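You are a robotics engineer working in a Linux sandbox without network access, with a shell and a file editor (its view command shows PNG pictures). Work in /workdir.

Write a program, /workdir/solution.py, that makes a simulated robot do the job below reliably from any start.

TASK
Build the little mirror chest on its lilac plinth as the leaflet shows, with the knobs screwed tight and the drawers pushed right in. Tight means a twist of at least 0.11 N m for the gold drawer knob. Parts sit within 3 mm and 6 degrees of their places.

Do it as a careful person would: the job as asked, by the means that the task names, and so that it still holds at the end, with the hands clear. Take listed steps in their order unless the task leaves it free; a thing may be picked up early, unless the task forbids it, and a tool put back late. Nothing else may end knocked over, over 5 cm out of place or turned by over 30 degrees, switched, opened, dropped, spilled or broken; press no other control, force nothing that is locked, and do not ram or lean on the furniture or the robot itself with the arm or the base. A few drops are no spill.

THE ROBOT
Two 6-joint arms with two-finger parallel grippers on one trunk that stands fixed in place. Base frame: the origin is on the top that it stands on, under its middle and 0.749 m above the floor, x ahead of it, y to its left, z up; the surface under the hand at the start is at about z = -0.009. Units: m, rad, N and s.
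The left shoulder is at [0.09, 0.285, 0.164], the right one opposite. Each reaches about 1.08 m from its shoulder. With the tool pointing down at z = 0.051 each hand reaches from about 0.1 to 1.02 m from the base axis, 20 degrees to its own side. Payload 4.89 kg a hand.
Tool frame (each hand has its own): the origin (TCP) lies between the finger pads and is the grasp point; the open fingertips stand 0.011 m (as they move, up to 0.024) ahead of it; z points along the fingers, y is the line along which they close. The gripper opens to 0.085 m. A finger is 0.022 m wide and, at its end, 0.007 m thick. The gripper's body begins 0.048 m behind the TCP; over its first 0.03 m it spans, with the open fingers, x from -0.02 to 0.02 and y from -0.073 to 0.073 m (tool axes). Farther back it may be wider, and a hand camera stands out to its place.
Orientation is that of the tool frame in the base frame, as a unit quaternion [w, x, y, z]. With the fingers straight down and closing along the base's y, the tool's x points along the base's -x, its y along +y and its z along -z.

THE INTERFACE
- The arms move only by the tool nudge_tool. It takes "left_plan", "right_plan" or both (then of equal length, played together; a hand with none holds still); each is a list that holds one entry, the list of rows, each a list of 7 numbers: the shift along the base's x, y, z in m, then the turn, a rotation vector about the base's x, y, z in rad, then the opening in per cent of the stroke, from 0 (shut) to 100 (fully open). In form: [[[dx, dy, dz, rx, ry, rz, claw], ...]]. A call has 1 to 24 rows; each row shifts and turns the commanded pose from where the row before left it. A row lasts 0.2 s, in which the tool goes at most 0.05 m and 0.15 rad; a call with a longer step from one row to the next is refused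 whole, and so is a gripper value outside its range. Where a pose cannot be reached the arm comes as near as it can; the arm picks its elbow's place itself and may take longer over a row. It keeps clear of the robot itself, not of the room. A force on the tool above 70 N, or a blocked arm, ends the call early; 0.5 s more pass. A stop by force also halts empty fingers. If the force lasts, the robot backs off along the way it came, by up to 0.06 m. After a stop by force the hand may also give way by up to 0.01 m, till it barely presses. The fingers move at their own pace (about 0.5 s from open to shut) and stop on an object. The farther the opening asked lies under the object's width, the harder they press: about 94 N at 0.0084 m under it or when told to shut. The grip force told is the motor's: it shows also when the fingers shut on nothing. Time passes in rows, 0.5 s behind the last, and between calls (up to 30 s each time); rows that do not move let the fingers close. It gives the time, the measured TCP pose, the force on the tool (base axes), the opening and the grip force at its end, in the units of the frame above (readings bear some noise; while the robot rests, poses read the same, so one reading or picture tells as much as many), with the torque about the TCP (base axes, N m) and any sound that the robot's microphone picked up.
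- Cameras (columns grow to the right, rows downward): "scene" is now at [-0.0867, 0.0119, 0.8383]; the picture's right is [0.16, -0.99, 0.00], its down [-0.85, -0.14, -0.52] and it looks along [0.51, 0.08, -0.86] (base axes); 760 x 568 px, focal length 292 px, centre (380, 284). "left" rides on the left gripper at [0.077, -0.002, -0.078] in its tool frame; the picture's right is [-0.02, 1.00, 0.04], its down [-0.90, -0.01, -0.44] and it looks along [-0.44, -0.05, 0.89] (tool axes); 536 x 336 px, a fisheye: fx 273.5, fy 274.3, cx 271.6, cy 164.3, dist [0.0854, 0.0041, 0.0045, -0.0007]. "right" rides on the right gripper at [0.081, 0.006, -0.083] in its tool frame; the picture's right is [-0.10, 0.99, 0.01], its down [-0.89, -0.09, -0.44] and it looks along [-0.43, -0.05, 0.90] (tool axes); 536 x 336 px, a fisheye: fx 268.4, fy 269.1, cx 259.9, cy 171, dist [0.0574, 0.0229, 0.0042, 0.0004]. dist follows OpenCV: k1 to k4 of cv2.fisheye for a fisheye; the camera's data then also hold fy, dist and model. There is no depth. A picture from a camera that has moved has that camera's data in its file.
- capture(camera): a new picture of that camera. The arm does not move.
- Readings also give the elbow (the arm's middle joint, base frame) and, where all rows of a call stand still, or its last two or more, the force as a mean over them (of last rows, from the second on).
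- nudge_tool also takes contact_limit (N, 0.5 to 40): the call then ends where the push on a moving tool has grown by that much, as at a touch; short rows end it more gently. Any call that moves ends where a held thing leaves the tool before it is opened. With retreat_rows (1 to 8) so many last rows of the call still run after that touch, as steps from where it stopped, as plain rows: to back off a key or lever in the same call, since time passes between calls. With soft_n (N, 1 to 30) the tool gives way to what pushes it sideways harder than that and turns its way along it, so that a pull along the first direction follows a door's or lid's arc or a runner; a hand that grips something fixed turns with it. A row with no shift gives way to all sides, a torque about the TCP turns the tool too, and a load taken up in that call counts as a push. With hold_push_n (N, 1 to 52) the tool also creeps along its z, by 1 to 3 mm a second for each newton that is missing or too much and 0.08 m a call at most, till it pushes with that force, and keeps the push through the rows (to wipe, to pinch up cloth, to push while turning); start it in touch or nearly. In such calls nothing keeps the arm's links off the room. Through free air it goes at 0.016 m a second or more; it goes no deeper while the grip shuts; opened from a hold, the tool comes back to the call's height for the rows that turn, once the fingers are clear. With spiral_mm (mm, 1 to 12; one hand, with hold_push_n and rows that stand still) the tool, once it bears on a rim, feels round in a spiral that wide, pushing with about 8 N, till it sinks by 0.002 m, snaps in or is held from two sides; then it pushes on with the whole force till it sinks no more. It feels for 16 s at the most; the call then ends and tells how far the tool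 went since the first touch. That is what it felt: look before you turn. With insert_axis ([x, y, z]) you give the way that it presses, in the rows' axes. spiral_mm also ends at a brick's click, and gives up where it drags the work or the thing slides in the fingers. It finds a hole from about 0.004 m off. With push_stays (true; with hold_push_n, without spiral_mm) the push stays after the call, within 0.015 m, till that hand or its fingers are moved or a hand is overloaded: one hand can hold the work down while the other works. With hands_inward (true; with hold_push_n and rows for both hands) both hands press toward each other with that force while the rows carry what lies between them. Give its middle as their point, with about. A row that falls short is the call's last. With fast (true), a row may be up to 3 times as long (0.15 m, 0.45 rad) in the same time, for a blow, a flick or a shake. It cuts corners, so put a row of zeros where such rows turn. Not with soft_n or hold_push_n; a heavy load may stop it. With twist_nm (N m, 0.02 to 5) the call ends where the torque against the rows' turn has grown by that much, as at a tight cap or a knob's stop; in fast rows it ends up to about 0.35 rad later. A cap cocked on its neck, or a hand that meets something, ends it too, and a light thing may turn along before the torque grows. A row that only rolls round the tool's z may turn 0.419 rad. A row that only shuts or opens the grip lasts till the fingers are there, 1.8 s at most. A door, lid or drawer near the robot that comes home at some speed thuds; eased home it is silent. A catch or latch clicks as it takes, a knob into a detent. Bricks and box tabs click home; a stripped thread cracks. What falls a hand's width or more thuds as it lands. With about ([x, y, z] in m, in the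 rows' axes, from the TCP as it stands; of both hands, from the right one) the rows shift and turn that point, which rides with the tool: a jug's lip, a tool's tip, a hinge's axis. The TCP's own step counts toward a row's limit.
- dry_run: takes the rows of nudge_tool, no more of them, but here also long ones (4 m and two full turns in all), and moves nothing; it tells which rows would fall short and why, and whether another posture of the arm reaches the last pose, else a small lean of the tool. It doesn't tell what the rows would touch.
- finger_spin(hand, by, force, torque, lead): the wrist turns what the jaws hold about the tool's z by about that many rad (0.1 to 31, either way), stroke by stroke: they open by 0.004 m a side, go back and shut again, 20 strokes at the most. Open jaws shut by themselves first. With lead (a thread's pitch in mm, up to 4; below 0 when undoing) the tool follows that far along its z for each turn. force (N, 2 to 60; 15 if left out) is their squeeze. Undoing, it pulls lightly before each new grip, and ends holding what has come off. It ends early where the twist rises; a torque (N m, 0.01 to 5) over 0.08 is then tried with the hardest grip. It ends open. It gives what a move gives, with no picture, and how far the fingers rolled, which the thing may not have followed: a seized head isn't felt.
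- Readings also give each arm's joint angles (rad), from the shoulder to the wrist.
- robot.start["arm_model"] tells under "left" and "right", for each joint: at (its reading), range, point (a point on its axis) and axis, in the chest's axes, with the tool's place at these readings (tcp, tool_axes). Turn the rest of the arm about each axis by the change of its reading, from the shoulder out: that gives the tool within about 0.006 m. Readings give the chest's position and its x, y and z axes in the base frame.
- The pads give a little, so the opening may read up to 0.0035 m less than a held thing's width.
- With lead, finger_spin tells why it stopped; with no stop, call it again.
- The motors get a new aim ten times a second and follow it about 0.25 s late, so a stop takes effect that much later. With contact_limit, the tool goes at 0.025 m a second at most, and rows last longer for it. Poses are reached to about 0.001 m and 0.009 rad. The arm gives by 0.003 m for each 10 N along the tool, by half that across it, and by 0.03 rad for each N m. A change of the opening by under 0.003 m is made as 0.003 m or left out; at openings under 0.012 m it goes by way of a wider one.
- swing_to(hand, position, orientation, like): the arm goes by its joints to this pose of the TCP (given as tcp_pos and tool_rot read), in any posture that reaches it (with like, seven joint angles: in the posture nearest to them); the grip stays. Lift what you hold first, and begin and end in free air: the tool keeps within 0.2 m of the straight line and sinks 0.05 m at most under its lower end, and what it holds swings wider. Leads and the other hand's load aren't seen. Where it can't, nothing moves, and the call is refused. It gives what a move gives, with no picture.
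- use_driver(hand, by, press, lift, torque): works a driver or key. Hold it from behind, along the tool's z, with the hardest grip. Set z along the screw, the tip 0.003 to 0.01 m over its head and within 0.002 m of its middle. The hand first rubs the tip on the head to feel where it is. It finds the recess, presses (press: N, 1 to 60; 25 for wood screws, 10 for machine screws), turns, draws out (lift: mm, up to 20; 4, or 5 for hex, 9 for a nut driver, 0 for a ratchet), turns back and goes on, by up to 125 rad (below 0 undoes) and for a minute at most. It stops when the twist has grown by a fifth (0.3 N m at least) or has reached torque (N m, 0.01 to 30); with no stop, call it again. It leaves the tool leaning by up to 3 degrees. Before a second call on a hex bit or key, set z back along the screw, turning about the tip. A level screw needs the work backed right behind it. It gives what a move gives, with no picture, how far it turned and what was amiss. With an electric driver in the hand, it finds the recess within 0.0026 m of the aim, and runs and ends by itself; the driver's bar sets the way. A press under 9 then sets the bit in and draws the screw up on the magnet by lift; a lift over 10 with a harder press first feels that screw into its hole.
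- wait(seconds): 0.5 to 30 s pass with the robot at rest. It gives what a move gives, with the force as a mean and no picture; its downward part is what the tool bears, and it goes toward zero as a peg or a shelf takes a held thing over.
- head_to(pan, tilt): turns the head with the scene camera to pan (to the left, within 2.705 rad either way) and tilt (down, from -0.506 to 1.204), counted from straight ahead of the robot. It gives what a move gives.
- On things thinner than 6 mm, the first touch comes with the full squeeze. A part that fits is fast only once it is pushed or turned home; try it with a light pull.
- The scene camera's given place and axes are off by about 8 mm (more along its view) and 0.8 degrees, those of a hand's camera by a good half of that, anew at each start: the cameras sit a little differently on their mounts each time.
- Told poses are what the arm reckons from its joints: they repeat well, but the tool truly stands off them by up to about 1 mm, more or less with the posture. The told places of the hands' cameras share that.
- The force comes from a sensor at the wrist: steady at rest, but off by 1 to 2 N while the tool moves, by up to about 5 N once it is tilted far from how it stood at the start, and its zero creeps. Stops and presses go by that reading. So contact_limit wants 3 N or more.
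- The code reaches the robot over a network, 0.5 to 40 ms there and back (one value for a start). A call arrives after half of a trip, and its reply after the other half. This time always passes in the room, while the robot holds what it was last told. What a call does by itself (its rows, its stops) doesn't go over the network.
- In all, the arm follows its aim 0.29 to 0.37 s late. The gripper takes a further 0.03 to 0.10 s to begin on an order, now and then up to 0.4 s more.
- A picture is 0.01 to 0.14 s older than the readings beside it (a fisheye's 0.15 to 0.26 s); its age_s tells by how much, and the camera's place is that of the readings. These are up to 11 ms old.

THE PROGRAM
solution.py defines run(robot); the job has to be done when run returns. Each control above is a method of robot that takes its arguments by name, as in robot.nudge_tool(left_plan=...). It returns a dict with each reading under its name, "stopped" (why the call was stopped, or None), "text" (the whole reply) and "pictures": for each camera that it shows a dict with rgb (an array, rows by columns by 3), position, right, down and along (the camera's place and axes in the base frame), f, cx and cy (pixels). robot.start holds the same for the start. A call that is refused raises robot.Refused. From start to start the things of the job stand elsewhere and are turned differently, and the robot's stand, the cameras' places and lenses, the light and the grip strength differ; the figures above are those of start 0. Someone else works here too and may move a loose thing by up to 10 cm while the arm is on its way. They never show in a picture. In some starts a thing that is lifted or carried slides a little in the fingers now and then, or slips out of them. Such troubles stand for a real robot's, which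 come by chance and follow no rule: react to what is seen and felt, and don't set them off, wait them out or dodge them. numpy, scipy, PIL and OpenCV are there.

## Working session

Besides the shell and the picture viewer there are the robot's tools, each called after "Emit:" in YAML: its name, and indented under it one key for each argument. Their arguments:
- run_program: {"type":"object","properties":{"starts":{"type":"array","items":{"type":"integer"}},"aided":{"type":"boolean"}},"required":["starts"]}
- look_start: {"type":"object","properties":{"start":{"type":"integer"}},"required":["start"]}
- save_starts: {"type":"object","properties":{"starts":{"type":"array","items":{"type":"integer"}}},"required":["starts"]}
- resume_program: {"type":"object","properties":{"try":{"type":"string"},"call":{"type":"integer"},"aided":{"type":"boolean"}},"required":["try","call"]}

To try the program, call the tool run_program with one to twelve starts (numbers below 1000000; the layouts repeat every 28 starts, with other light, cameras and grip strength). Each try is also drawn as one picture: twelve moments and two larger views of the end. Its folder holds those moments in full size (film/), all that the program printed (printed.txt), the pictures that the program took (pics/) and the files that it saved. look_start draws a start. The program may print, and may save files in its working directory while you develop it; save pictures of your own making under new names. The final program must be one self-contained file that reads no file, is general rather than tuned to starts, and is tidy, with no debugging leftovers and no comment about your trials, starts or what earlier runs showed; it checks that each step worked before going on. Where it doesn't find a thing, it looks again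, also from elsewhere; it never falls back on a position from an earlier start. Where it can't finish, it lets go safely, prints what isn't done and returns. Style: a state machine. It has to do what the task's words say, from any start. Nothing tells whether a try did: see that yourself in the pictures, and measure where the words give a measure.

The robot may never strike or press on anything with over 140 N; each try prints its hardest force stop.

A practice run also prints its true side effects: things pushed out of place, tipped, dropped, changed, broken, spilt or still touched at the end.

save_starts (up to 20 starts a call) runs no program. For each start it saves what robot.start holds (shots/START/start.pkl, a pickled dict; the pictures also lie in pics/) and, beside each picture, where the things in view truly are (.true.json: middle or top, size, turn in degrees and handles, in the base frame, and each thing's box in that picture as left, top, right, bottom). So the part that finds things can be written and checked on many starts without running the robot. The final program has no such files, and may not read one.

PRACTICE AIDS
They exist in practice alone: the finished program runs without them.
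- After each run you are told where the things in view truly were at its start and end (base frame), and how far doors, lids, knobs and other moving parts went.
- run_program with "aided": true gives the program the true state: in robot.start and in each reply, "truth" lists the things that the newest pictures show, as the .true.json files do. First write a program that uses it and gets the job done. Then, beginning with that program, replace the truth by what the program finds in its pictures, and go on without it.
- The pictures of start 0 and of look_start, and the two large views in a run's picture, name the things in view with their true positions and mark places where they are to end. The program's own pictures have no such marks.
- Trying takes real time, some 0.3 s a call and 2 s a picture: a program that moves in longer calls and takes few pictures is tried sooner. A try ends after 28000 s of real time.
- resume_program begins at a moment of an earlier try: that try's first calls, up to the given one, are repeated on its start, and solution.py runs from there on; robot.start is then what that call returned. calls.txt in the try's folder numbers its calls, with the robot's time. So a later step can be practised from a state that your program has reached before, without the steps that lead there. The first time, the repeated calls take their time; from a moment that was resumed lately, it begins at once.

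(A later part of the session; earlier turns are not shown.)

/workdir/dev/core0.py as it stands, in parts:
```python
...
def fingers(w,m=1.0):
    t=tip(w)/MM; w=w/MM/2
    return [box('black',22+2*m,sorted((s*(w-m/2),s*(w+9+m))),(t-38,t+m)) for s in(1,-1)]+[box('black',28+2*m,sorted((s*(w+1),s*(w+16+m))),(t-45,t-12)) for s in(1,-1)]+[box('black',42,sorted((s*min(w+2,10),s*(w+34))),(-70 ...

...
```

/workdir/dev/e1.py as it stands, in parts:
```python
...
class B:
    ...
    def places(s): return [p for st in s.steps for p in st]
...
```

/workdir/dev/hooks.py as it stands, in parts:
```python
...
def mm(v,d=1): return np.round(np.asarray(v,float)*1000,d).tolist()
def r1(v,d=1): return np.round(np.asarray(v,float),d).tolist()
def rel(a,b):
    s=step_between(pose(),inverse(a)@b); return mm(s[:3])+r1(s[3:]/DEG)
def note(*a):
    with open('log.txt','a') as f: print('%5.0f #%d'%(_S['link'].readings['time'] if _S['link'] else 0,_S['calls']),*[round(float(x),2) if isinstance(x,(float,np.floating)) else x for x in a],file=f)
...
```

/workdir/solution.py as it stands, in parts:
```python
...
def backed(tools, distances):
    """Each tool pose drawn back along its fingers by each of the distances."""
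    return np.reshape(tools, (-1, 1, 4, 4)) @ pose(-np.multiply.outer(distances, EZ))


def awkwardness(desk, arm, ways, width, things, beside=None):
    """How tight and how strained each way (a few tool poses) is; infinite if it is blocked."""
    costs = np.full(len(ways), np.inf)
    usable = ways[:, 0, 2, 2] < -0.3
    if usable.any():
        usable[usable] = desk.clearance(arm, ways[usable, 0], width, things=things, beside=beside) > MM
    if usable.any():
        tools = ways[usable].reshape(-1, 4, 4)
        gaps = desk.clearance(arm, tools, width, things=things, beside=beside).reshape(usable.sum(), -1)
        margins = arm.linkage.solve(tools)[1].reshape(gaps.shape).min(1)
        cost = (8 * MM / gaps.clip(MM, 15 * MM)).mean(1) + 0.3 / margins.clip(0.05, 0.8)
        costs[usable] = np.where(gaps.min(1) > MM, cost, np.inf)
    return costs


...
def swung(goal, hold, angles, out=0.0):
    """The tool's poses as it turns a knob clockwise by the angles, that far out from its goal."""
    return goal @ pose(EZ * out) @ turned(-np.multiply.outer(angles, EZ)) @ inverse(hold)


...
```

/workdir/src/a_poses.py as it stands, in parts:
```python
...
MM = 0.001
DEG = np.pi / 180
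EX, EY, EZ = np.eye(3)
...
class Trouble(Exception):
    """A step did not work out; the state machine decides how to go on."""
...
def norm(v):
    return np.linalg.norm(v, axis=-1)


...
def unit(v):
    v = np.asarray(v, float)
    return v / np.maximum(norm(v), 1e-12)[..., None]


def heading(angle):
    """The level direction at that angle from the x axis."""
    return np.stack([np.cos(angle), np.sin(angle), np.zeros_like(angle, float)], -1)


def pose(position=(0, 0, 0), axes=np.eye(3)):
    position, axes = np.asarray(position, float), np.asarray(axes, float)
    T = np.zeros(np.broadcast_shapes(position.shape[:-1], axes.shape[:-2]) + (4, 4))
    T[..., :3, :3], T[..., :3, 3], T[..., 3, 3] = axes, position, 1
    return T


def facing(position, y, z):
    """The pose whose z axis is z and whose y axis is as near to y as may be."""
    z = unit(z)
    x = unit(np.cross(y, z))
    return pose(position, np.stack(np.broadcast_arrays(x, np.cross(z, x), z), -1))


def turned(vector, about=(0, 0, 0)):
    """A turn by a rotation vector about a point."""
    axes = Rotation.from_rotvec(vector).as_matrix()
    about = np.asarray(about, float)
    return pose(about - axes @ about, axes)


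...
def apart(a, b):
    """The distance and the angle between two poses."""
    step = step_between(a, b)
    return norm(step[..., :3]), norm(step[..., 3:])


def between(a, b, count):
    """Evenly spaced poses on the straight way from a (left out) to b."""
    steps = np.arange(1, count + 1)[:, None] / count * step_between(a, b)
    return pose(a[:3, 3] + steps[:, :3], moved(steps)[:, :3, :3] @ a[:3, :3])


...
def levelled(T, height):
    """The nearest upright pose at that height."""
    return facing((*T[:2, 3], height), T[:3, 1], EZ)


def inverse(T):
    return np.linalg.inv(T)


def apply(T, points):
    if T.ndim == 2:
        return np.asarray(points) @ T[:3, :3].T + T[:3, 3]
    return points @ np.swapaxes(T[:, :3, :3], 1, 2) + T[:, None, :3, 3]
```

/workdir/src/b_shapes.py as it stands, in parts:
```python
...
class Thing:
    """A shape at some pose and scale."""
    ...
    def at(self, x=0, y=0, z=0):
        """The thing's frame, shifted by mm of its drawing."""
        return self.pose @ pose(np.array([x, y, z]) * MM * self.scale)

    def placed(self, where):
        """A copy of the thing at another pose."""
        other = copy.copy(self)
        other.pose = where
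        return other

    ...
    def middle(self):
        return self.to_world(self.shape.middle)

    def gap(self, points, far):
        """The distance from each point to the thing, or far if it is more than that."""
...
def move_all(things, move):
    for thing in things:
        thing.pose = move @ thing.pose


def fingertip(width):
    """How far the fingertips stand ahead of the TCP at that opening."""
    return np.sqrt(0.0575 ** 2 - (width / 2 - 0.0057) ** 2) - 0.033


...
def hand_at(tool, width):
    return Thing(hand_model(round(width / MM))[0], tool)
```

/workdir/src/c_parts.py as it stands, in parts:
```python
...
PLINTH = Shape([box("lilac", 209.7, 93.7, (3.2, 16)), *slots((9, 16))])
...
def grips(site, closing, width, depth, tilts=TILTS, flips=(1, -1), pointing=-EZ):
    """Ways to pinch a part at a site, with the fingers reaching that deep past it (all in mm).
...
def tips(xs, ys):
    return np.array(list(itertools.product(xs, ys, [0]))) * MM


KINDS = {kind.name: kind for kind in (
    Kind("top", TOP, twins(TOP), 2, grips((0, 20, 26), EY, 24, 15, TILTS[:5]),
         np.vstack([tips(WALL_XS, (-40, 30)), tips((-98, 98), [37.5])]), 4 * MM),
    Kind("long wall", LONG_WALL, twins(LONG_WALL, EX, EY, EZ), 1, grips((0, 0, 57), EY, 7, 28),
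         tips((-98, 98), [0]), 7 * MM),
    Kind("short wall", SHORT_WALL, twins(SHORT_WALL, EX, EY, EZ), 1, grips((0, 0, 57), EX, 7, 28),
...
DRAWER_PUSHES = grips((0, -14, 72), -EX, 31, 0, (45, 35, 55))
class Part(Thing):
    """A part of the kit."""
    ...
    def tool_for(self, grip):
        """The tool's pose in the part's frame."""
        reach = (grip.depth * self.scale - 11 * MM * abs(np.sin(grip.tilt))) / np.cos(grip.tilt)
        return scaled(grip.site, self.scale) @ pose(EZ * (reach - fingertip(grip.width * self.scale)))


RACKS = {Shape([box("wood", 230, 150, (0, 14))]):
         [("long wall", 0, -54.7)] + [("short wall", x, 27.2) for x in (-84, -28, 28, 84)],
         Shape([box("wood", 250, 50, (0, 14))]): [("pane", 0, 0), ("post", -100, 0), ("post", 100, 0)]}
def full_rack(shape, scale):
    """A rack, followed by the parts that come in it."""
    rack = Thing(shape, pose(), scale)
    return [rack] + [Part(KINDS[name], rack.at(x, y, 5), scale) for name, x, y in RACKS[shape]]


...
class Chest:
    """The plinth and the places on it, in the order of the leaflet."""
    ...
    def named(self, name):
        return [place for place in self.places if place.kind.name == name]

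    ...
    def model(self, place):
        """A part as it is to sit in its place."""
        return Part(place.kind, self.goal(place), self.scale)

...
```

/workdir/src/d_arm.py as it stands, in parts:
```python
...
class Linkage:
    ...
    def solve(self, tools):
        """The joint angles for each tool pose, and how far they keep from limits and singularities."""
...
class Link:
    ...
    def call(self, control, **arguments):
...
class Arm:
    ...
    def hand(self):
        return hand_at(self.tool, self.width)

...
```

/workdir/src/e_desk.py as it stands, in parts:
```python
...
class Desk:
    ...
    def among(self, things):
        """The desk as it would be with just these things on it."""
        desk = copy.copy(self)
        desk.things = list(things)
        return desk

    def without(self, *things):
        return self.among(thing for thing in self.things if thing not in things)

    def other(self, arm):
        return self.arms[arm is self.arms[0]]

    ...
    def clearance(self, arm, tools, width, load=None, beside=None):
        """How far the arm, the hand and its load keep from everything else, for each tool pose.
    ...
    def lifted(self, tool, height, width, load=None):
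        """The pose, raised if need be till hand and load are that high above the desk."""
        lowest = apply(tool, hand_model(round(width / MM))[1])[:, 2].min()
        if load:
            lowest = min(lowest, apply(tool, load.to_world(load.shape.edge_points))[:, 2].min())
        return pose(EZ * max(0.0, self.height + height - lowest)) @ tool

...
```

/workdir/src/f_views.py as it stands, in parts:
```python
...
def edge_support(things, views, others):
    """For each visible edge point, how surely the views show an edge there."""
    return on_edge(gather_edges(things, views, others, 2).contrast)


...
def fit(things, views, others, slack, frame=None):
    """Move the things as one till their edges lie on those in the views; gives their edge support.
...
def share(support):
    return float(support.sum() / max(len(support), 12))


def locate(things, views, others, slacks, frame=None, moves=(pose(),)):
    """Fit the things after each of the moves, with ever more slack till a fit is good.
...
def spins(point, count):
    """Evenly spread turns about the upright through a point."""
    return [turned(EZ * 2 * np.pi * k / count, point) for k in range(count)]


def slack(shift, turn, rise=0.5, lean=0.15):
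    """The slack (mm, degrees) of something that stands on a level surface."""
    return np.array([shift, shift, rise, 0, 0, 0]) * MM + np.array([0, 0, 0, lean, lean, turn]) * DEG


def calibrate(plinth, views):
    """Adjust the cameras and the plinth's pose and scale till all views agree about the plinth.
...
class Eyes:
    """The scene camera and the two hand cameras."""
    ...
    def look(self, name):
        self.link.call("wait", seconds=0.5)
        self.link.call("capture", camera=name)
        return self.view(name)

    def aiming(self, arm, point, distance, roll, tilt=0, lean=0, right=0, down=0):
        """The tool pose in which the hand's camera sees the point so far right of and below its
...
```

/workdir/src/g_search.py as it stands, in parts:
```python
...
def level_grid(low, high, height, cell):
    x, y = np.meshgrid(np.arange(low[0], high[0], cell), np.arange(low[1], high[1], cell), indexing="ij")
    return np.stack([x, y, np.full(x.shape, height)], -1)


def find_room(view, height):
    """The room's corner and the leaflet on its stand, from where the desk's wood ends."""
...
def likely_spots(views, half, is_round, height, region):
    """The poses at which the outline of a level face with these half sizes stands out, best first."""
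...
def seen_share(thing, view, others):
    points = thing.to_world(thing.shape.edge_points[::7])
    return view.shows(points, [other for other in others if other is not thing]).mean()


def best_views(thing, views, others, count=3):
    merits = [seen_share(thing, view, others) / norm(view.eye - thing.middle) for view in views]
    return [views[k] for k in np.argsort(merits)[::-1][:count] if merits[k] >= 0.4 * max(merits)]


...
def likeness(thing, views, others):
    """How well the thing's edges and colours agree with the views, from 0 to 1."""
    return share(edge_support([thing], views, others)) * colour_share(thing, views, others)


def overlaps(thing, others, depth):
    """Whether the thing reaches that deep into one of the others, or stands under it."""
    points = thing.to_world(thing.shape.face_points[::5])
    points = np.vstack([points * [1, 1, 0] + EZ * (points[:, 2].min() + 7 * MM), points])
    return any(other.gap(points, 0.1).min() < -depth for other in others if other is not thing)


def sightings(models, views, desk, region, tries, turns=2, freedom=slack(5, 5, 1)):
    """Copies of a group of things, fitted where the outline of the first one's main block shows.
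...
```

```bash
cd /workdir && cat > src/h_plans.py <<'EOF'


# ------------------------------------------------------------------ planning

Plan = namedtuple("Plan", "cost arm part grip pick hold goal place", defaults=[None] * 3)
Strokes = namedtuple("Strokes", "swing first last pressing")
HOVER, PICK_GAP, RELEASE_GAP = 0.1, 16 * MM, 8 * MM
KNOB_OUT, KNOB_STANDOFF = 4 * MM, 24 * MM


def cheapest(plans):
    return min((plan for plan in plans if plan.cost < np.inf), key=lambda plan: plan.cost, default=None)


def backed(tools, distances):
    """Each tool pose drawn back along its fingers by each of the distances."""
    return np.reshape(tools, (-1, 1, 4, 4)) @ pose(-np.multiply.outer(distances, EZ))


def awkwardness(desk, arm, ways, width):
    """How tight and how strained each way (a few tool poses) is; infinite if it is blocked."""
    costs = np.full(len(ways), np.inf)
    usable = ways[:, 0, 2, 2] < -0.3
    if usable.any():
        usable[usable] = desk.clearance(arm, ways[usable, 0], width) > MM
    if usable.any():
        tools = ways[usable].reshape(-1, 4, 4)
        gaps = desk.clearance(arm, tools, width).reshape(usable.sum(), -1)
        margins = arm.linkage.solve(tools)[1].reshape(gaps.shape).min(1)
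        cost = (8 * MM / gaps.clip(MM, 15 * MM)).mean(1) + 0.3 / margins.clip(0.05, 0.8)
        costs[usable] = np.where(gaps.min(1) > MM, cost, np.inf)
    return costs


def picks(desk, part):
    """The ways to take a part from where it is."""
    for arm, grip in itertools.product(desk.arms, part.kind.grips):
        tools = part.pose @ part.twins @ part.tool_for(grip)
        costs = awkwardness(desk, arm, backed(tools, (0, 0.012, 0.03, 0.06, HOVER)), grip.width * part.scale + PICK_GAP)
        if costs.min() < np.inf:
            yield Plan(costs.min() + grip.cost + norm(part.middle - arm.linkage.base), arm, part, grip, tools[costs.argmin()])


def put_down(desk, plan, goal):
    """The plan, completed by letting the part go at the goal."""
    part = plan.part
    tools = part.twins @ part.tool_for(plan.grip)
    coming = goal @ pose(np.multiply.outer((0.012, 0.04, 0.08), EZ)) @ tools[:, None]
    ways = np.concatenate([backed(goal @ tools, (0, 0.03, 0.07)), coming], 1)
    costs = awkwardness(desk.without(part), plan.arm, ways, plan.grip.width * part.scale + RELEASE_GAP)
    return plan._replace(cost=plan.cost + costs.min(), hold=inverse(tools[costs.argmin()]), goal=goal)


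def put_in(desk, chest, plan, place):
    """The plan, completed by fitting the part into its place."""
    goal, kind = chest.goal(place), place.kind
    plan = put_down(desk, plan, goal @ pose(EZ * kind.short))._replace(goal=goal, place=place)
    if plan.cost < np.inf and kind.name == "drawer":
        others = desk.without(plan.part, *chest.things).things
        if any(overlaps(plan.part.placed(goal @ pose(EZ * out)), others, -8 * MM) for out in (0.03, 0.1)):
            return plan._replace(cost=np.inf)
    if plan.cost < np.inf and kind.name == "knob":
        swing = strokes(desk.without(plan.part), chest, plan.arm, goal, plan.hold).swing
        return plan._replace(cost=plan.cost + 4 * (80 * DEG / swing - 1) if swing > 25 * DEG else np.inf)
    return plan


def swung(goal, hold, angles, out):
    """The tool's poses as it turns a knob clockwise by the angles, that far out from its goal."""
    return goal @ pose(EZ * out) @ turned(-np.multiply.outer(angles, EZ)) @ inverse(hold)


def strokes(desk, chest, arm, goal, hold):
    """The widest swing with which the arm can turn a knob while the other hand presses on the top."""
    angles = np.arange(-70, 71, 10) * DEG
    near, far = swung(goal, hold, angles, KNOB_OUT), swung(goal, hold, angles, KNOB_STANDOFF)
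    free = np.abs(near[:, 2, 1]) < np.sin(45 * DEG)
    for tools, room in ((near, 2 * MM), (far, 7 * MM)):
        free[free] = desk.clearance(arm, tools[free], 29 * MM) > room
    best = Strokes(0.0, 0.0, 0.0, None)
    for pressing in pressings(desk, desk.other(arm), chest.named("top")[0].part) if free.any() else ():
        clear = free.copy()
        for tools in (near, far):
            clear[clear] = desk.among([]).clearance(arm, tools[clear], 29 * MM, beside=hand_at(pressing, 0)) > 5 * MM
        for run in ndimage.find_objects(ndimage.label(clear)[0]):
            if np.ptp(angles[run]) > best.swing + DEG:
                best = Strokes(np.ptp(angles[run]), *angles[run][[0, -1]], pressing)
        if (clear == free).all():
            break
    return best


def pressings(desk, arm, top):
    """The poses in which the arm's shut fingers can bear on the chest's top."""
    spots = [(x, y, z) for x in (0, -35, 35) for y, z in ((-11, 8), (19, 26))]
    tools = np.array([top.at(*spot) @ facing(EZ * fingertip(0), closing, -EZ)
                      for spot in spots for closing in (EX, -EX, EY, -EY)])
    return tools[awkwardness(desk, arm, backed(tools, (0.012, 0.06)), 0) < 3]


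def drawer_pushes(desk, chest, place):
    """The ways to push a drawer home with the fingertips on its face."""
    drawer = chest.model(place)
    for arm, grip in itertools.product(desk.arms, DRAWER_PUSHES):
        tool = drawer.tool_for(grip)
        way = drawer.pose @ pose(np.multiply.outer((0.004, 0.02, 0.05), EZ)) @ tool
        cost = awkwardness(desk.without(place.part), arm, way[None], grip.width)[0]
        yield Plan(cost + grip.cost + sum(apart(arm.aim, way[0])), arm, drawer, grip, way[0], inverse(tool))


def patch(half_length, front, back):
    """Points just above the desk that cover a rectangle (mm) around the plinth."""
    xs, ys = np.linspace(-half_length, half_length, half_length // 11), np.linspace(front, back, (back - front) // 22)
    return tips(xs, ys) + EZ * 8 * MM


class Site:
    """Where the chest is to be built: the hands need room and reach at its front."""

    FOOT, AROUND, APRON = patch(105, -47, 47), patch(150, -90, 90), patch(115, -190, -90)
    LEAST_COST = 5.5

    def __init__(self, desk, chest):
        self.desk, self.chest = desk, chest
        start = chest.plinth.pose
        spots = np.vstack([level_grid((0.2, -0.04), (0.39, 0.2), start[2, 3], 0.03).reshape(-1, 3), start[:3, 3]])
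        turns = turned(np.multiply.outer(np.arange(-175, 180, 14) * DEG, EZ)) @ pose(axes=start[:3, :3])
        sites = np.array([start, *(pose(spot) @ turn for spot in spots for turn in turns)])
        efforts = self.efforts(sites)
        self.pose, best = start, np.inf
        for k in np.argsort(efforts):
            if efforts[k] + self.LEAST_COST >= best:
                break
            cost = efforts[k] + self.work_cost(sites[k])
            if cost < best and (k == 0 or self.drag(sites[k])):
                self.pose, best = sites[k], cost
        note("site", rel(start, self.pose), best, [part.kind.name for part in self.in_the_way()])  #!

    @property
    def movable(self):
        """The parts that lie on the desk itself."""
        racks = [thing for thing in self.desk.things if thing.shape in RACKS]
        return [part for part in self.desk.without(*self.chest.things, *racks).things if not overlaps(part, racks, 0)]

    def swept(self, site):
        return apply(between(self.chest.plinth.pose, site, 10), self.FOOT * self.chest.scale).reshape(-1, 3)

    def efforts(self, sites):
        """What it takes to bring the plinth to each site and to clear the room there."""
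        start, movable = self.chest.plinth.pose, self.movable
        distances, angles = apart(start, sites)
        efforts = 1.5 * (np.arange(len(sites)) > 0) + distances / 0.1 + angles / (90 * DEG)
        swept, around, apron = np.array([self.swept(site) for site in sites]), apply(sites, self.AROUND), apply(sites, self.APRON)
        for thing in self.desk.without(*self.chest.things).things + self.desk.fixtures:
            hit = (thing.gap(swept, 0.02).min(1) < 0.015) | (thing.gap(around, 0.02).min(1) < 0.005)
            if thing in movable:
                efforts += 1.2 * (hit | (thing.gap(apron, 0.02).min(1) < 0.005))
            else:
                efforts[1:][hit[1:]] = np.inf
        return efforts

    def preview(self, site, keep=()):
        """The desk and the chest with its walls and top on at a site; of the movable parts, only those to keep."""
        chest = Chest(self.chest.plinth.placed(site))
        for place in chest.places[:6]:
            place.part = chest.model(place)
        return self.desk.among(self.desk.without(*self.chest.things, *self.movable).things + chest.things + list(keep)), chest

    @staticmethod
    def puts(desk, chest, place):
        for arm, grip in itertools.product(desk.arms, place.kind.grips):
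            yield put_in(desk, chest, Plan(0.0, arm, chest.model(place), grip, None), place)

    def work_cost(self, site):
        """How awkward the outer knobs and drawers are to fit at a site."""
        desk, chest = self.preview(site)
        cost = 0.0
        for place in chest.named("knob")[::2] + chest.named("drawer")[::2]:
            if cost < np.inf:
                cost += min(plan.cost for plan in self.puts(desk, chest, place))
        return cost

    def drag(self, site):
        """A plan to slide the plinth to the site by its long wall, or None."""
        start, wall = self.chest.plinth.pose, self.chest.model(self.chest.places[0])
        desk = self.desk.without(*self.movable, *self.chest.things)
        plans = []
        for arm, grip in itertools.product(desk.arms, wall.kind.grips[:6]):
            tool = wall.pose @ wall.tool_for(grip)
            way = np.array([start, *between(start, site, 18)]) @ inverse(start) @ tool
            cost = awkwardness(desk, arm, np.vstack([way, *backed(way[[0, -1]], [HOVER])])[None], grip.width + PICK_GAP)[0]
            plans.append(Plan(cost + grip.cost, arm, self.chest.places[0].part, grip, tool, inverse(tool) @ start, site))
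        return cheapest(plans)

    @property
    def reached(self):
        distance, angle = apart(self.chest.plinth.pose, self.pose)
        return distance < 0.01 and angle < 5 * DEG

    def in_the_way(self):
        """The parts that the plinth would run into, or that could not be taken from beside the chest."""
        movable = self.movable
        desk = self.preview(self.pose)[0]
        return [part for part in movable
                if not self.reached and part.gap(self.swept(self.pose), 0.02).min() < 0.015
                or part.gap(apply(self.pose, self.AROUND), 0.06).min() < 0.05
                and not any(plan.cost < 4 for plan in picks(desk, part))]

    def in_front(self):
        return [part for part in self.movable if part.gap(apply(self.pose, np.vstack([self.APRON, self.AROUND])), 0.06).min() < 0.03]

    def free_spots(self, part):
        """Poses in which the part could stand on the desk, clear of the work and the other things."""
        room = norm((part.shape.high - part.shape.low)[:2]) / 2 + 0.035
        spots = level_grid((0.12, -0.36), (0.6, 0.45), self.desk.height + 8 * MM, 0.04).reshape(-1, 3)
        claimed = np.vstack([self.swept(self.pose), apply(self.pose, np.vstack([self.AROUND, self.APRON]))])
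        free = norm(spots[:, None] - claimed).min(1) > room
        for thing in self.desk.without(part).things + self.desk.fixtures:
            free &= thing.gap(spots, 1.0) > room
        for spot in sorted(spots[free], key=lambda spot: norm(spot - part.middle)):
            for spin in spins((0, 0, 0), 1 if part.kind.name == "knob" else 10):
                yield pose(spot - EZ * 8 * MM) @ spin

    def set_aside(self, part):
        """A plan that puts the part on a free spot from which it can go on to its place, or None."""
        desk, chest = self.preview(self.pose)
        place = next(place for place, real in zip(chest.places, self.chest.places) if real.kind is part.kind and not real.part)
        onward = {(plan.arm, id(plan.grip)) for plan in self.puts(desk.without(place.part), chest, place) if plan.cost < 6}
        desk = self.preview(self.pose, self.movable)[0].without(part)
        takes = list(picks(self.desk, part))
        for spot in self.free_spots(part) if takes and onward else ():
            if any((plan.arm, id(plan.grip)) in onward and plan.cost < 3.5 for plan in picks(desk, part.placed(spot))):
                plan = cheapest(put_down(self.desk, take, spot) for take in takes)
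                if plan:
                    return plan
        return None
EOF
cat > src/i_lookout.py <<'EOF'


# ------------------------------------------------------------------ looking

class Lookout:
    """Moves the cameras about and keeps the model of the desk and the chest up to date."""

    REGION = np.array([[-0.06, -0.52], [0.74, 0.62]])
    STATIONS = np.array([(0.25, -0.37, 0), (0.46, -0.39, 0), (0.42, -0.16, 0), (0.29, -0.02, 0), (0.13, -0.13, 0)])
    # distance, roll, tilt, lean, right, down
    CALIBRATION = ((0.24, -145, 0, 0, 0, 5), (0.24, -85, 30, 180, -20, 10), (0.24, -15, 35, -90, 0, 0),
                   (0.22, -15, 40, 180, 0, 15), (0.24, 30, 35, 90, 10, 15), (0.21, 65, 0, 0, -15, 15),
                   (0.24, 120, 0, 0, 0, 0))

    def __init__(self, link, desk):
        self.link, self.desk, self.eyes = link, desk, Eyes(link, desk.arms)
        self.chest, self.gaps = None, []
        self.chance = np.random.default_rng(0)

    @property
    def loose(self):
        """The parts that are neither in the chest nor in a hand."""
        taken = self.chest.things + [arm.load for arm in self.desk.arms]
        return [thing for thing in self.desk.things if isinstance(thing, Part) and thing not in taken]

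    def missing(self, kind):
        return len(self.chest.named(kind.name)) - sum(thing.shape is kind.shape for thing in self.desk.things)

    def forget(self, thing):
        """Drop a thing that is not where it was, and note where to look for it."""
        note("forget", getattr(getattr(thing, "kind", 0), "name", "rack"), mm(thing.middle, 0))  #!
        self.desk.things.remove(thing)
        self.gaps.append(thing.middle * [1, 1, 0])
        for place in self.chest.places:
            if place.part is thing:
                place.part = None

    # ---- taking pictures

    def look_from(self, arm, tools, height=0.115):
        """A view from the first of the poses that the arm can get to, high above unknown things; or None."""
        load = arm.load and arm.load.placed(arm.hold)
        tools = np.array([self.desk.lifted(tool, height, arm.width, load) for tool in tools])
        for tool in tools[self.desk.clearance(arm, tools, arm.width, load) > 0.015][:3]:
            if self.desk.reach(arm, tool):
                return self.eyes.look(arm.side)
        return None

    def look_at(self, point, offset, arm=None):
        """A view of the point from about that offset, by the given arm if it can, else by the other."""
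        arm = arm or min(self.desk.arms, key=lambda arm: norm(point - arm.linkage.base) + bool(arm.load))
        rolls = heading(np.arange(8) * np.pi / 4)
        for slant, arm in itertools.product((1, 0.5, 0), (arm, self.desk.other(arm))):
            eye = point + norm(offset) * unit(np.multiply(offset, [slant, slant, 1]))
            tools = facing(eye, rolls, point - eye) @ inverse(self.eyes.mounts[arm])
            strain = norm(arm.linkage.solve(tools)[0] - arm.joints) + 3 * tools[:, 2, 2]
            view = self.look_from(arm, tools[np.argsort(strain)])
            if view:
                return view
        return None

    def look_down(self, point, height, arm=None):
        """A view of a point on the desk, from above or, near the desk's borders, from farther in."""
        point = np.r_[point[:2], self.desk.height]
        inward = np.r_[(0.28, 0) - point[:2], 0]
        for pull in (0.15, 0.5):
            view = self.look_at(point + pull * inward / 2, EZ * height + pull * inward / 2, arm)
            if view:
                return [view]
        return []

    def look_round(self, point, sides):
        """Views of a point of the chest from above its front, from each of the sides (-1 to 1)."""
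        offsets = [self.chest.plinth.pose[:3, :3] @ unit([0.7 * side, -0.8, 0.9]) * 0.22 for side in sides]
        arm = min(self.desk.arms, key=lambda arm: norm(arm.aim[:3, 3] - point))
        return [view for view in (self.look_at(point, offset, arm) for offset in offsets) if view]

    # ---- the first look round

    def find_plinth(self):
        """Find the room and the plinth, and calibrate the hands' cameras on the plinth."""
        desk = self.desk
        self.link.call("head_to", pan=self.chance.uniform(-0.08, 0.08), tilt=1.05)
        scene = self.eyes.look("scene")
        desk.fixtures[3:] = find_room(scene, desk.height)
        lids = likely_spots([scene], PLINTH.high[:2], False, desk.height + 0.01, self.REGION)[:2]
        hints = sorted((lid[:3, 3] for lid in lids), key=lambda hint: norm(hint - (0.27, 0.05, 0)))
        for hint in [*hints, *self.STATIONS[::-1], *self.STATIONS * [1, -1, 1]]:
            views, region = self.look_down(hint, 0.3), hint[:2] + np.array([[-0.13], [0.13]])
            found = [things[0] for scale in (0.92, 0.97, 1.02) if views
                     for things in sightings([Thing(PLINTH, pose(), scale)], views, desk, region, 1, 2, slack(5, 4, 10, 1))]
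            plinth = max(found, key=lambda plinth: likeness(plinth, views, ()), default=None)
            note("plinth?", mm(hint, 0), [round(likeness(thing, views, ()), 2) for thing in found])  #!
            if plinth and likeness(plinth, views, ()) > 0.58:
                plinth.pose = levelled(plinth.pose, desk.height)
                self.calibrate_on(plinth)
                self.chest, desk.things, desk.height = Chest(plinth), [plinth], plinth.pose[2, 3]
                return
        raise Trouble("the plinth was not found")

    def calibrate_on(self, plinth):
        views = []
        for arm in sorted(self.desk.arms, key=lambda arm: norm(arm.aim[:3, 3] - plinth.middle)):
            own = [self.look_from(arm, [self.eyes.aiming(arm, plinth.middle, distance, roll, tilt * part, *rest)
                                        for part in (1, 0.7, 0.4, 0)]) for distance, roll, tilt, *rest in self.CALIBRATION]
            views += filter(None, own)
        errors = calibrate(plinth, views)
        note("cal", r1(errors, 2), round(plinth.scale, 4), mm(plinth.pose[:3, 3]))  #!
        if len(views) < 6 or (errors > 0.5).sum() > 1:
            raise Trouble("the views of the plinth do not agree")

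    # ---- searching

    def search(self):
        """Look where things went missing, then all over the desk, till the kit is complete."""
        shift = self.chance.uniform(-0.04, 0.04, 3) * (len(self.desk.things) > 1)
        rounds = [[(gap + aside, 0.3, None) for gap in self.gaps[:3] for aside in (0.06 * EY, -0.06 * EY)],
                  [(station * arm.linkage.mirror + shift, 0.34, arm) for arm in self.desk.arms for station in self.STATIONS]]
        views, self.gaps = [], []
        for stations in filter(None, rounds):
            for station in stations:
                views += self.look_down(*station)
            self.find_chest(views)
            self.notice_gaps(views)
            self.find_racks(views)
            for kind in KINDS.values():
                self.find_parts(kind, views)
            self.gaps = []
            if not any(self.missing(kind) for kind in KINDS.values()):
                return

    def find_chest(self, views):
        """Find the chest anew if it is not where it was."""
        chest, top = self.chest, self.chest.named("top")[0].part
        things = sorted(chest.things, key=lambda thing: thing is not top)
        near = best_views(things[0], views, self.desk.things)
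        if seen_share(things[0], near[0], ()) < 0.7 or self.track_chest(near) > 0.5:
            return
        models = [thing.placed(inverse(chest.plinth.pose) @ thing.pose) for thing in things]
        for found in sightings(models, views, self.desk.among([]), self.REGION, 3):
            if share(edge_support(found, best_views(found[0], views, ()), ())) > 0.58:
                move_all(things, found[0].pose @ inverse(things[0].pose))
                note("chest found anew", mm(chest.plinth.middle, 0))  #!
                return

    def notice_gaps(self, views):
        """Forget the loose things that the views should show well, but don't."""
        for thing in self.loose + [thing for thing in self.desk.things if thing.shape in RACKS]:
            near = [view for view in views
                    if norm(view.eye - thing.middle) < 0.4 and seen_share(thing, view, self.desk.things) > 0.8]
            if near and all(likeness(thing, [view], self.desk.things) < 0.35 for view in near):
                others, trial = self.desk.without(thing).things, thing.placed(thing.pose)
                near = best_views(trial, near, others, 1)
                fit([trial], near, others, slack(3, 3, 1))
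                note(" doubt", likeness(trial, near, others))  #!
                if likeness(trial, near, others) < 0.3:
                    self.forget(thing)

    def find_racks(self, views):
        desk = self.desk
        for shape in RACKS:
            rack, *parts = full_rack(shape, self.chest.scale)
            known = [thing for thing in desk.things if thing.shape is shape]
            if not known:
                found = [(share(edge_support(things, best_views(things[0], views, desk.things), desk.things)), things[0])
                         for things in sightings([rack, *parts], views, desk, self.REGION, 3)]
                note("racks", [(round(score, 2), mm(thing.middle[:2], 0)) for score, thing in found])  #!
                known = [thing for score, thing in sorted(found, key=lambda pair: -pair[0])[:1] if score > 0.4]
                desk.things += known
            expected = [part.placed(rack.pose @ part.pose) for rack in known for part in parts]
            expected = [part for part in expected if self.missing(part.kind) and not overlaps(part, self.loose, -2 * MM)]
            for part in expected:
                others = desk.things + expected
                near = best_views(part, views, others)
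                locate([part], near, others, [slack(2, 16 if part.kind.name == "post" else 1)], moves=spins(part.middle, part.kind.turns))
                note(" in rack", part.kind.name, likeness(part, near, others))  #!
                if self.missing(part.kind) and likeness(part, near, others) > 0.45:
                    desk.things.append(part)

    def find_parts(self, kind, views):
        desk = self.desk
        if not self.missing(kind):
            return
        found = [things[0] for things in sightings([Part(kind, pose(), self.chest.scale)], views, desk, self.REGION,
                                                   3 * self.missing(kind) + 1, kind.turns)]
        scores = [likeness(part, best_views(part, views, desk.things), desk.things) for part in found]
        note("found", kind.name, [(round(score, 2), mm(part.middle[:2], 0)) for score, part in zip(scores, found) if score > 0.25])  #!
        for score, part in sorted(zip(scores, found), key=lambda pair: -pair[0]):
            if score < 0.3 or not self.missing(kind) or overlaps(part, desk.things, 3 * MM):
                continue
            if score < 0.55:
                close = self.look_down(part.middle, 0.2) or best_views(part, views, desk.things, 1)
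                locate([part], close, desk.things, [slack(4, 4, 1)], moves=spins(part.middle, kind.turns))
                score = likeness(part, close, desk.things)
                note(" close", score)  #!
            if score > 0.45:
                desk.things.append(part)

    # ---- keeping track

    def track_chest(self, views, but=None):
        """Fit the chest as a whole; tells the share of its edges that was seen."""
        plinth, things = self.chest.plinth, self.chest.things
        move_all(things, levelled(plinth.pose, self.desk.height) @ inverse(plinth.pose))
        start, fitted = plinth.pose, [thing for thing in things if thing is not but]
        seen = locate(fitted, views, self.desk.things, [slack(1.5, 0.7), slack(7, 3.5), slack(20, 9)])
        if seen < 0.45:
            move_all(fitted, start @ inverse(plinth.pose))
        move_all(set(things) - set(fitted), plinth.pose @ inverse(start))
        note("  chest", seen, rel(start, plinth.pose))  #!
        return seen

    def see_chest(self, views, but=None):
        if self.track_chest(views, but) < 0.45:
            self.gaps.append(self.chest.plinth.middle)
            raise Trouble("the chest is not where it was")

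    def see_part(self, part, views, *slacks):
        """Fit a part by itself; one that is not there is forgotten."""
        start = part.pose
        locate([part], views, self.desk.things, slacks)
        support = edge_support([part], views, self.desk.things)
        note("  part", part.kind.name, share(support), len(support), likeness(part, views, self.desk.things), rel(start, part.pose))  #!
        if len(support) < 20:
            part.pose = start
        elif likeness(part, views, self.desk.things) < 0.35:
            self.forget(part)
            raise Trouble(f"the {part.kind.name} is not where it was")

    def see_load(self, arm, view):
        """Find how the part sits in the fingers."""
        slacks = [np.r_[np.array([shift, 0.6, shift]) * MM, np.array([0.7, turn, 0.7]) * DEG]
                  for shift, turn in ((1.5, 1.5), (6, 6), (12, 18))]
        start = arm.hold  #!
        seen = locate([arm.load], [view], (), slacks, arm.tool @ pose(EZ * 0.01))
        note("  load", seen, rel(pose(), inverse(arm.tool) @ arm.load.pose @ inverse(start)))  #!
        if seen < 0.35:
            raise Trouble(f"the {arm.load.kind.name} has shifted too far in the fingers")
        arm.hold = inverse(arm.tool) @ arm.load.pose
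EOF
```

```text
(no output)
```

```bash
cd /workdir && ls -la . src dev && wc -l src/* dev/*
```

```text
.:
total 132
drwxr-xr-x 10 agent agent  4096 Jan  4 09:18 .
drwxr-xr-x 22 root  root   4096 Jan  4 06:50 ..
drwxr-xr-x  2 agent agent  4096 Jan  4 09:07 dev
drwxr-xr-x  2 agent agent  4096 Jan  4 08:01 my
drwxr-xr-x  3 agent agent  4096 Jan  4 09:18 old
drwxr-xr-x  2 agent agent  4096 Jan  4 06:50 pics
drwxr-xr-x 29 agent agent  4096 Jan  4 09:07 runs
drwxr-xr-x 30 agent agent  4096 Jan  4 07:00 shots
-rw-r--r--  1 agent agent 84829 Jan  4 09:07 solution.py
drwxr-xr-x  2 agent agent  4096 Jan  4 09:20 src
drwxr-xr-x  3 agent agent  4096 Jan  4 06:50 start0

dev:
total 148
drwxr-xr-x  2 agent agent  4096 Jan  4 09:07 .
drwxr-xr-x 10 agent agent  4096 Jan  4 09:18 ..
-rw-r--r--  1 agent agent  4233 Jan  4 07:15 ba.py
-rw-r--r--  1 agent agent  2164 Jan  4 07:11 base0.py
-rw-r--r--  1 agent agent   975 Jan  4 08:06 build.py
-rw-r--r--  1 agent agent   411 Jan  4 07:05 cam0.py
-rw-r--r--  1 agent agent  2452 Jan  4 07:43 collect.py
-rw-r--r--  1 agent agent 11266 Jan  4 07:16 core0.py
-rw-r--r--  1 agent agent  3448 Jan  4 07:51 dims.py
-rw-r--r--  1 agent agent  7663 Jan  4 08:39 e1.py
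-rw-r--r--  1 agent agent  5789 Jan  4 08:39 e2.py
-rw-r--r--  1 agent agent  2355 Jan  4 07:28 exp0.py
-rw-r--r--  1 agent agent  2153 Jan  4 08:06 fake.py
-rw-r--r--  1 agent agent   568 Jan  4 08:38 fakeres.py
-rw-r--r--  1 agent agent  3286 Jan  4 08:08 hooks.py
-rw-r--r--  1 agent agent   893 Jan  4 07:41 kin_test.py
-rw-r--r--  1 agent agent  3284 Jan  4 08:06 lib.py
-rw-r--r--  1 agent agent  1793 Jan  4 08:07 load.py
-rw-r--r--  1 agent agent   889 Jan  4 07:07 meas1.py
-rw-r--r--  1 agent agent  1398 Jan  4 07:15 meas2.py
-rw-r--r--  1 agent agent  1835 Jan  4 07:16 meas3.py
-rw-r--r--  1 agent agent  1528 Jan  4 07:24 meas4.py
-rw-r--r--  1 agent agent   912 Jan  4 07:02 mont.py
-rw-r--r--  1 agent agent   666 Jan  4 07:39 ortho.py
-rw-r--r--  1 agent agent  1218 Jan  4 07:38 plot.py
-rw-r--r--  1 agent agent   731 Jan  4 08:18 q.py
-rw-r--r--  1 agent agent   940 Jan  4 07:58 t_cal.py
-rw-r--r--  1 agent agent   906 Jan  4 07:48 t_cal2.py
-rw-r--r--  1 agent agent  1603 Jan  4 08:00 t_col.py
-rw-r--r--  1 agent agent   745 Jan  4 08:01 t_room.py
-rw-r--r--  1 agent agent   972 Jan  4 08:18 w.py
-rw-r--r--  1 agent agent   473 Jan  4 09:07 x.py

src:
total 112
drwxr-xr-x  2 agent agent  4096 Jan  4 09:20 .
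drwxr-xr-x 10 agent agent  4096 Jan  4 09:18 ..
-rw-r--r--  1 agent agent  3315 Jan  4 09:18 a_poses.py
-rw-r--r--  1 agent agent  9629 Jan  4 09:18 b_shapes.py
-rw-r--r--  1 agent agent  7140 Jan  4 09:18 c_parts.py
-rw-r--r--  1 agent agent  8603 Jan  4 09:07 d_arm.py
-rw-r--r--  1 agent agent  7304 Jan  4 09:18 e_desk.py
-rw-r--r--  1 agent agent 13369 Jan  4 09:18 f_views.py
-rw-r--r--  1 agent agent  8285 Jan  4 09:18 g_search.py
-rw-r--r--  1 agent agent 12357 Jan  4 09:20 h_plans.py
-rw-r--r--  1 agent agent 13442 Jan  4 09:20 i_lookout.py
   110 src/a_poses.py
   204 src/b_shapes.py
   154 src/c_parts.py
   182 src/d_arm.py
   140 src/e_desk.py
   280 src/f_views.py
   156 src/g_search.py
   236 src/h_plans.py
   239 src/i_lookout.py
    70 dev/ba.py
    45 dev/base0.py
    17 dev/build.py
    10 dev/cam0.py
    33 dev/collect.py
   198 dev/core0.py
    42 dev/dims.py
   100 dev/e1.py
    58 dev/e2.py
    35 dev/exp0.py
    32 dev/fake.py
     6 dev/fakeres.py
    51 dev/hooks.py
    10 dev/kin_test.py
    48 dev/lib.py
    23 dev/load.py
    15 dev/meas1.py
    24 dev/meas2.py
    31 dev/meas3.py
    21 dev/meas4.py
    15 dev/mont.py
    10 dev/ortho.py
    16 dev/plot.py
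    12 dev/q.py
    11 dev/t_cal.py
    12 dev/t_cal2.py
    24 dev/t_col.py
    11 dev/t_room.py
    16 dev/w.py
     6 dev/x.py
  2703 total
```

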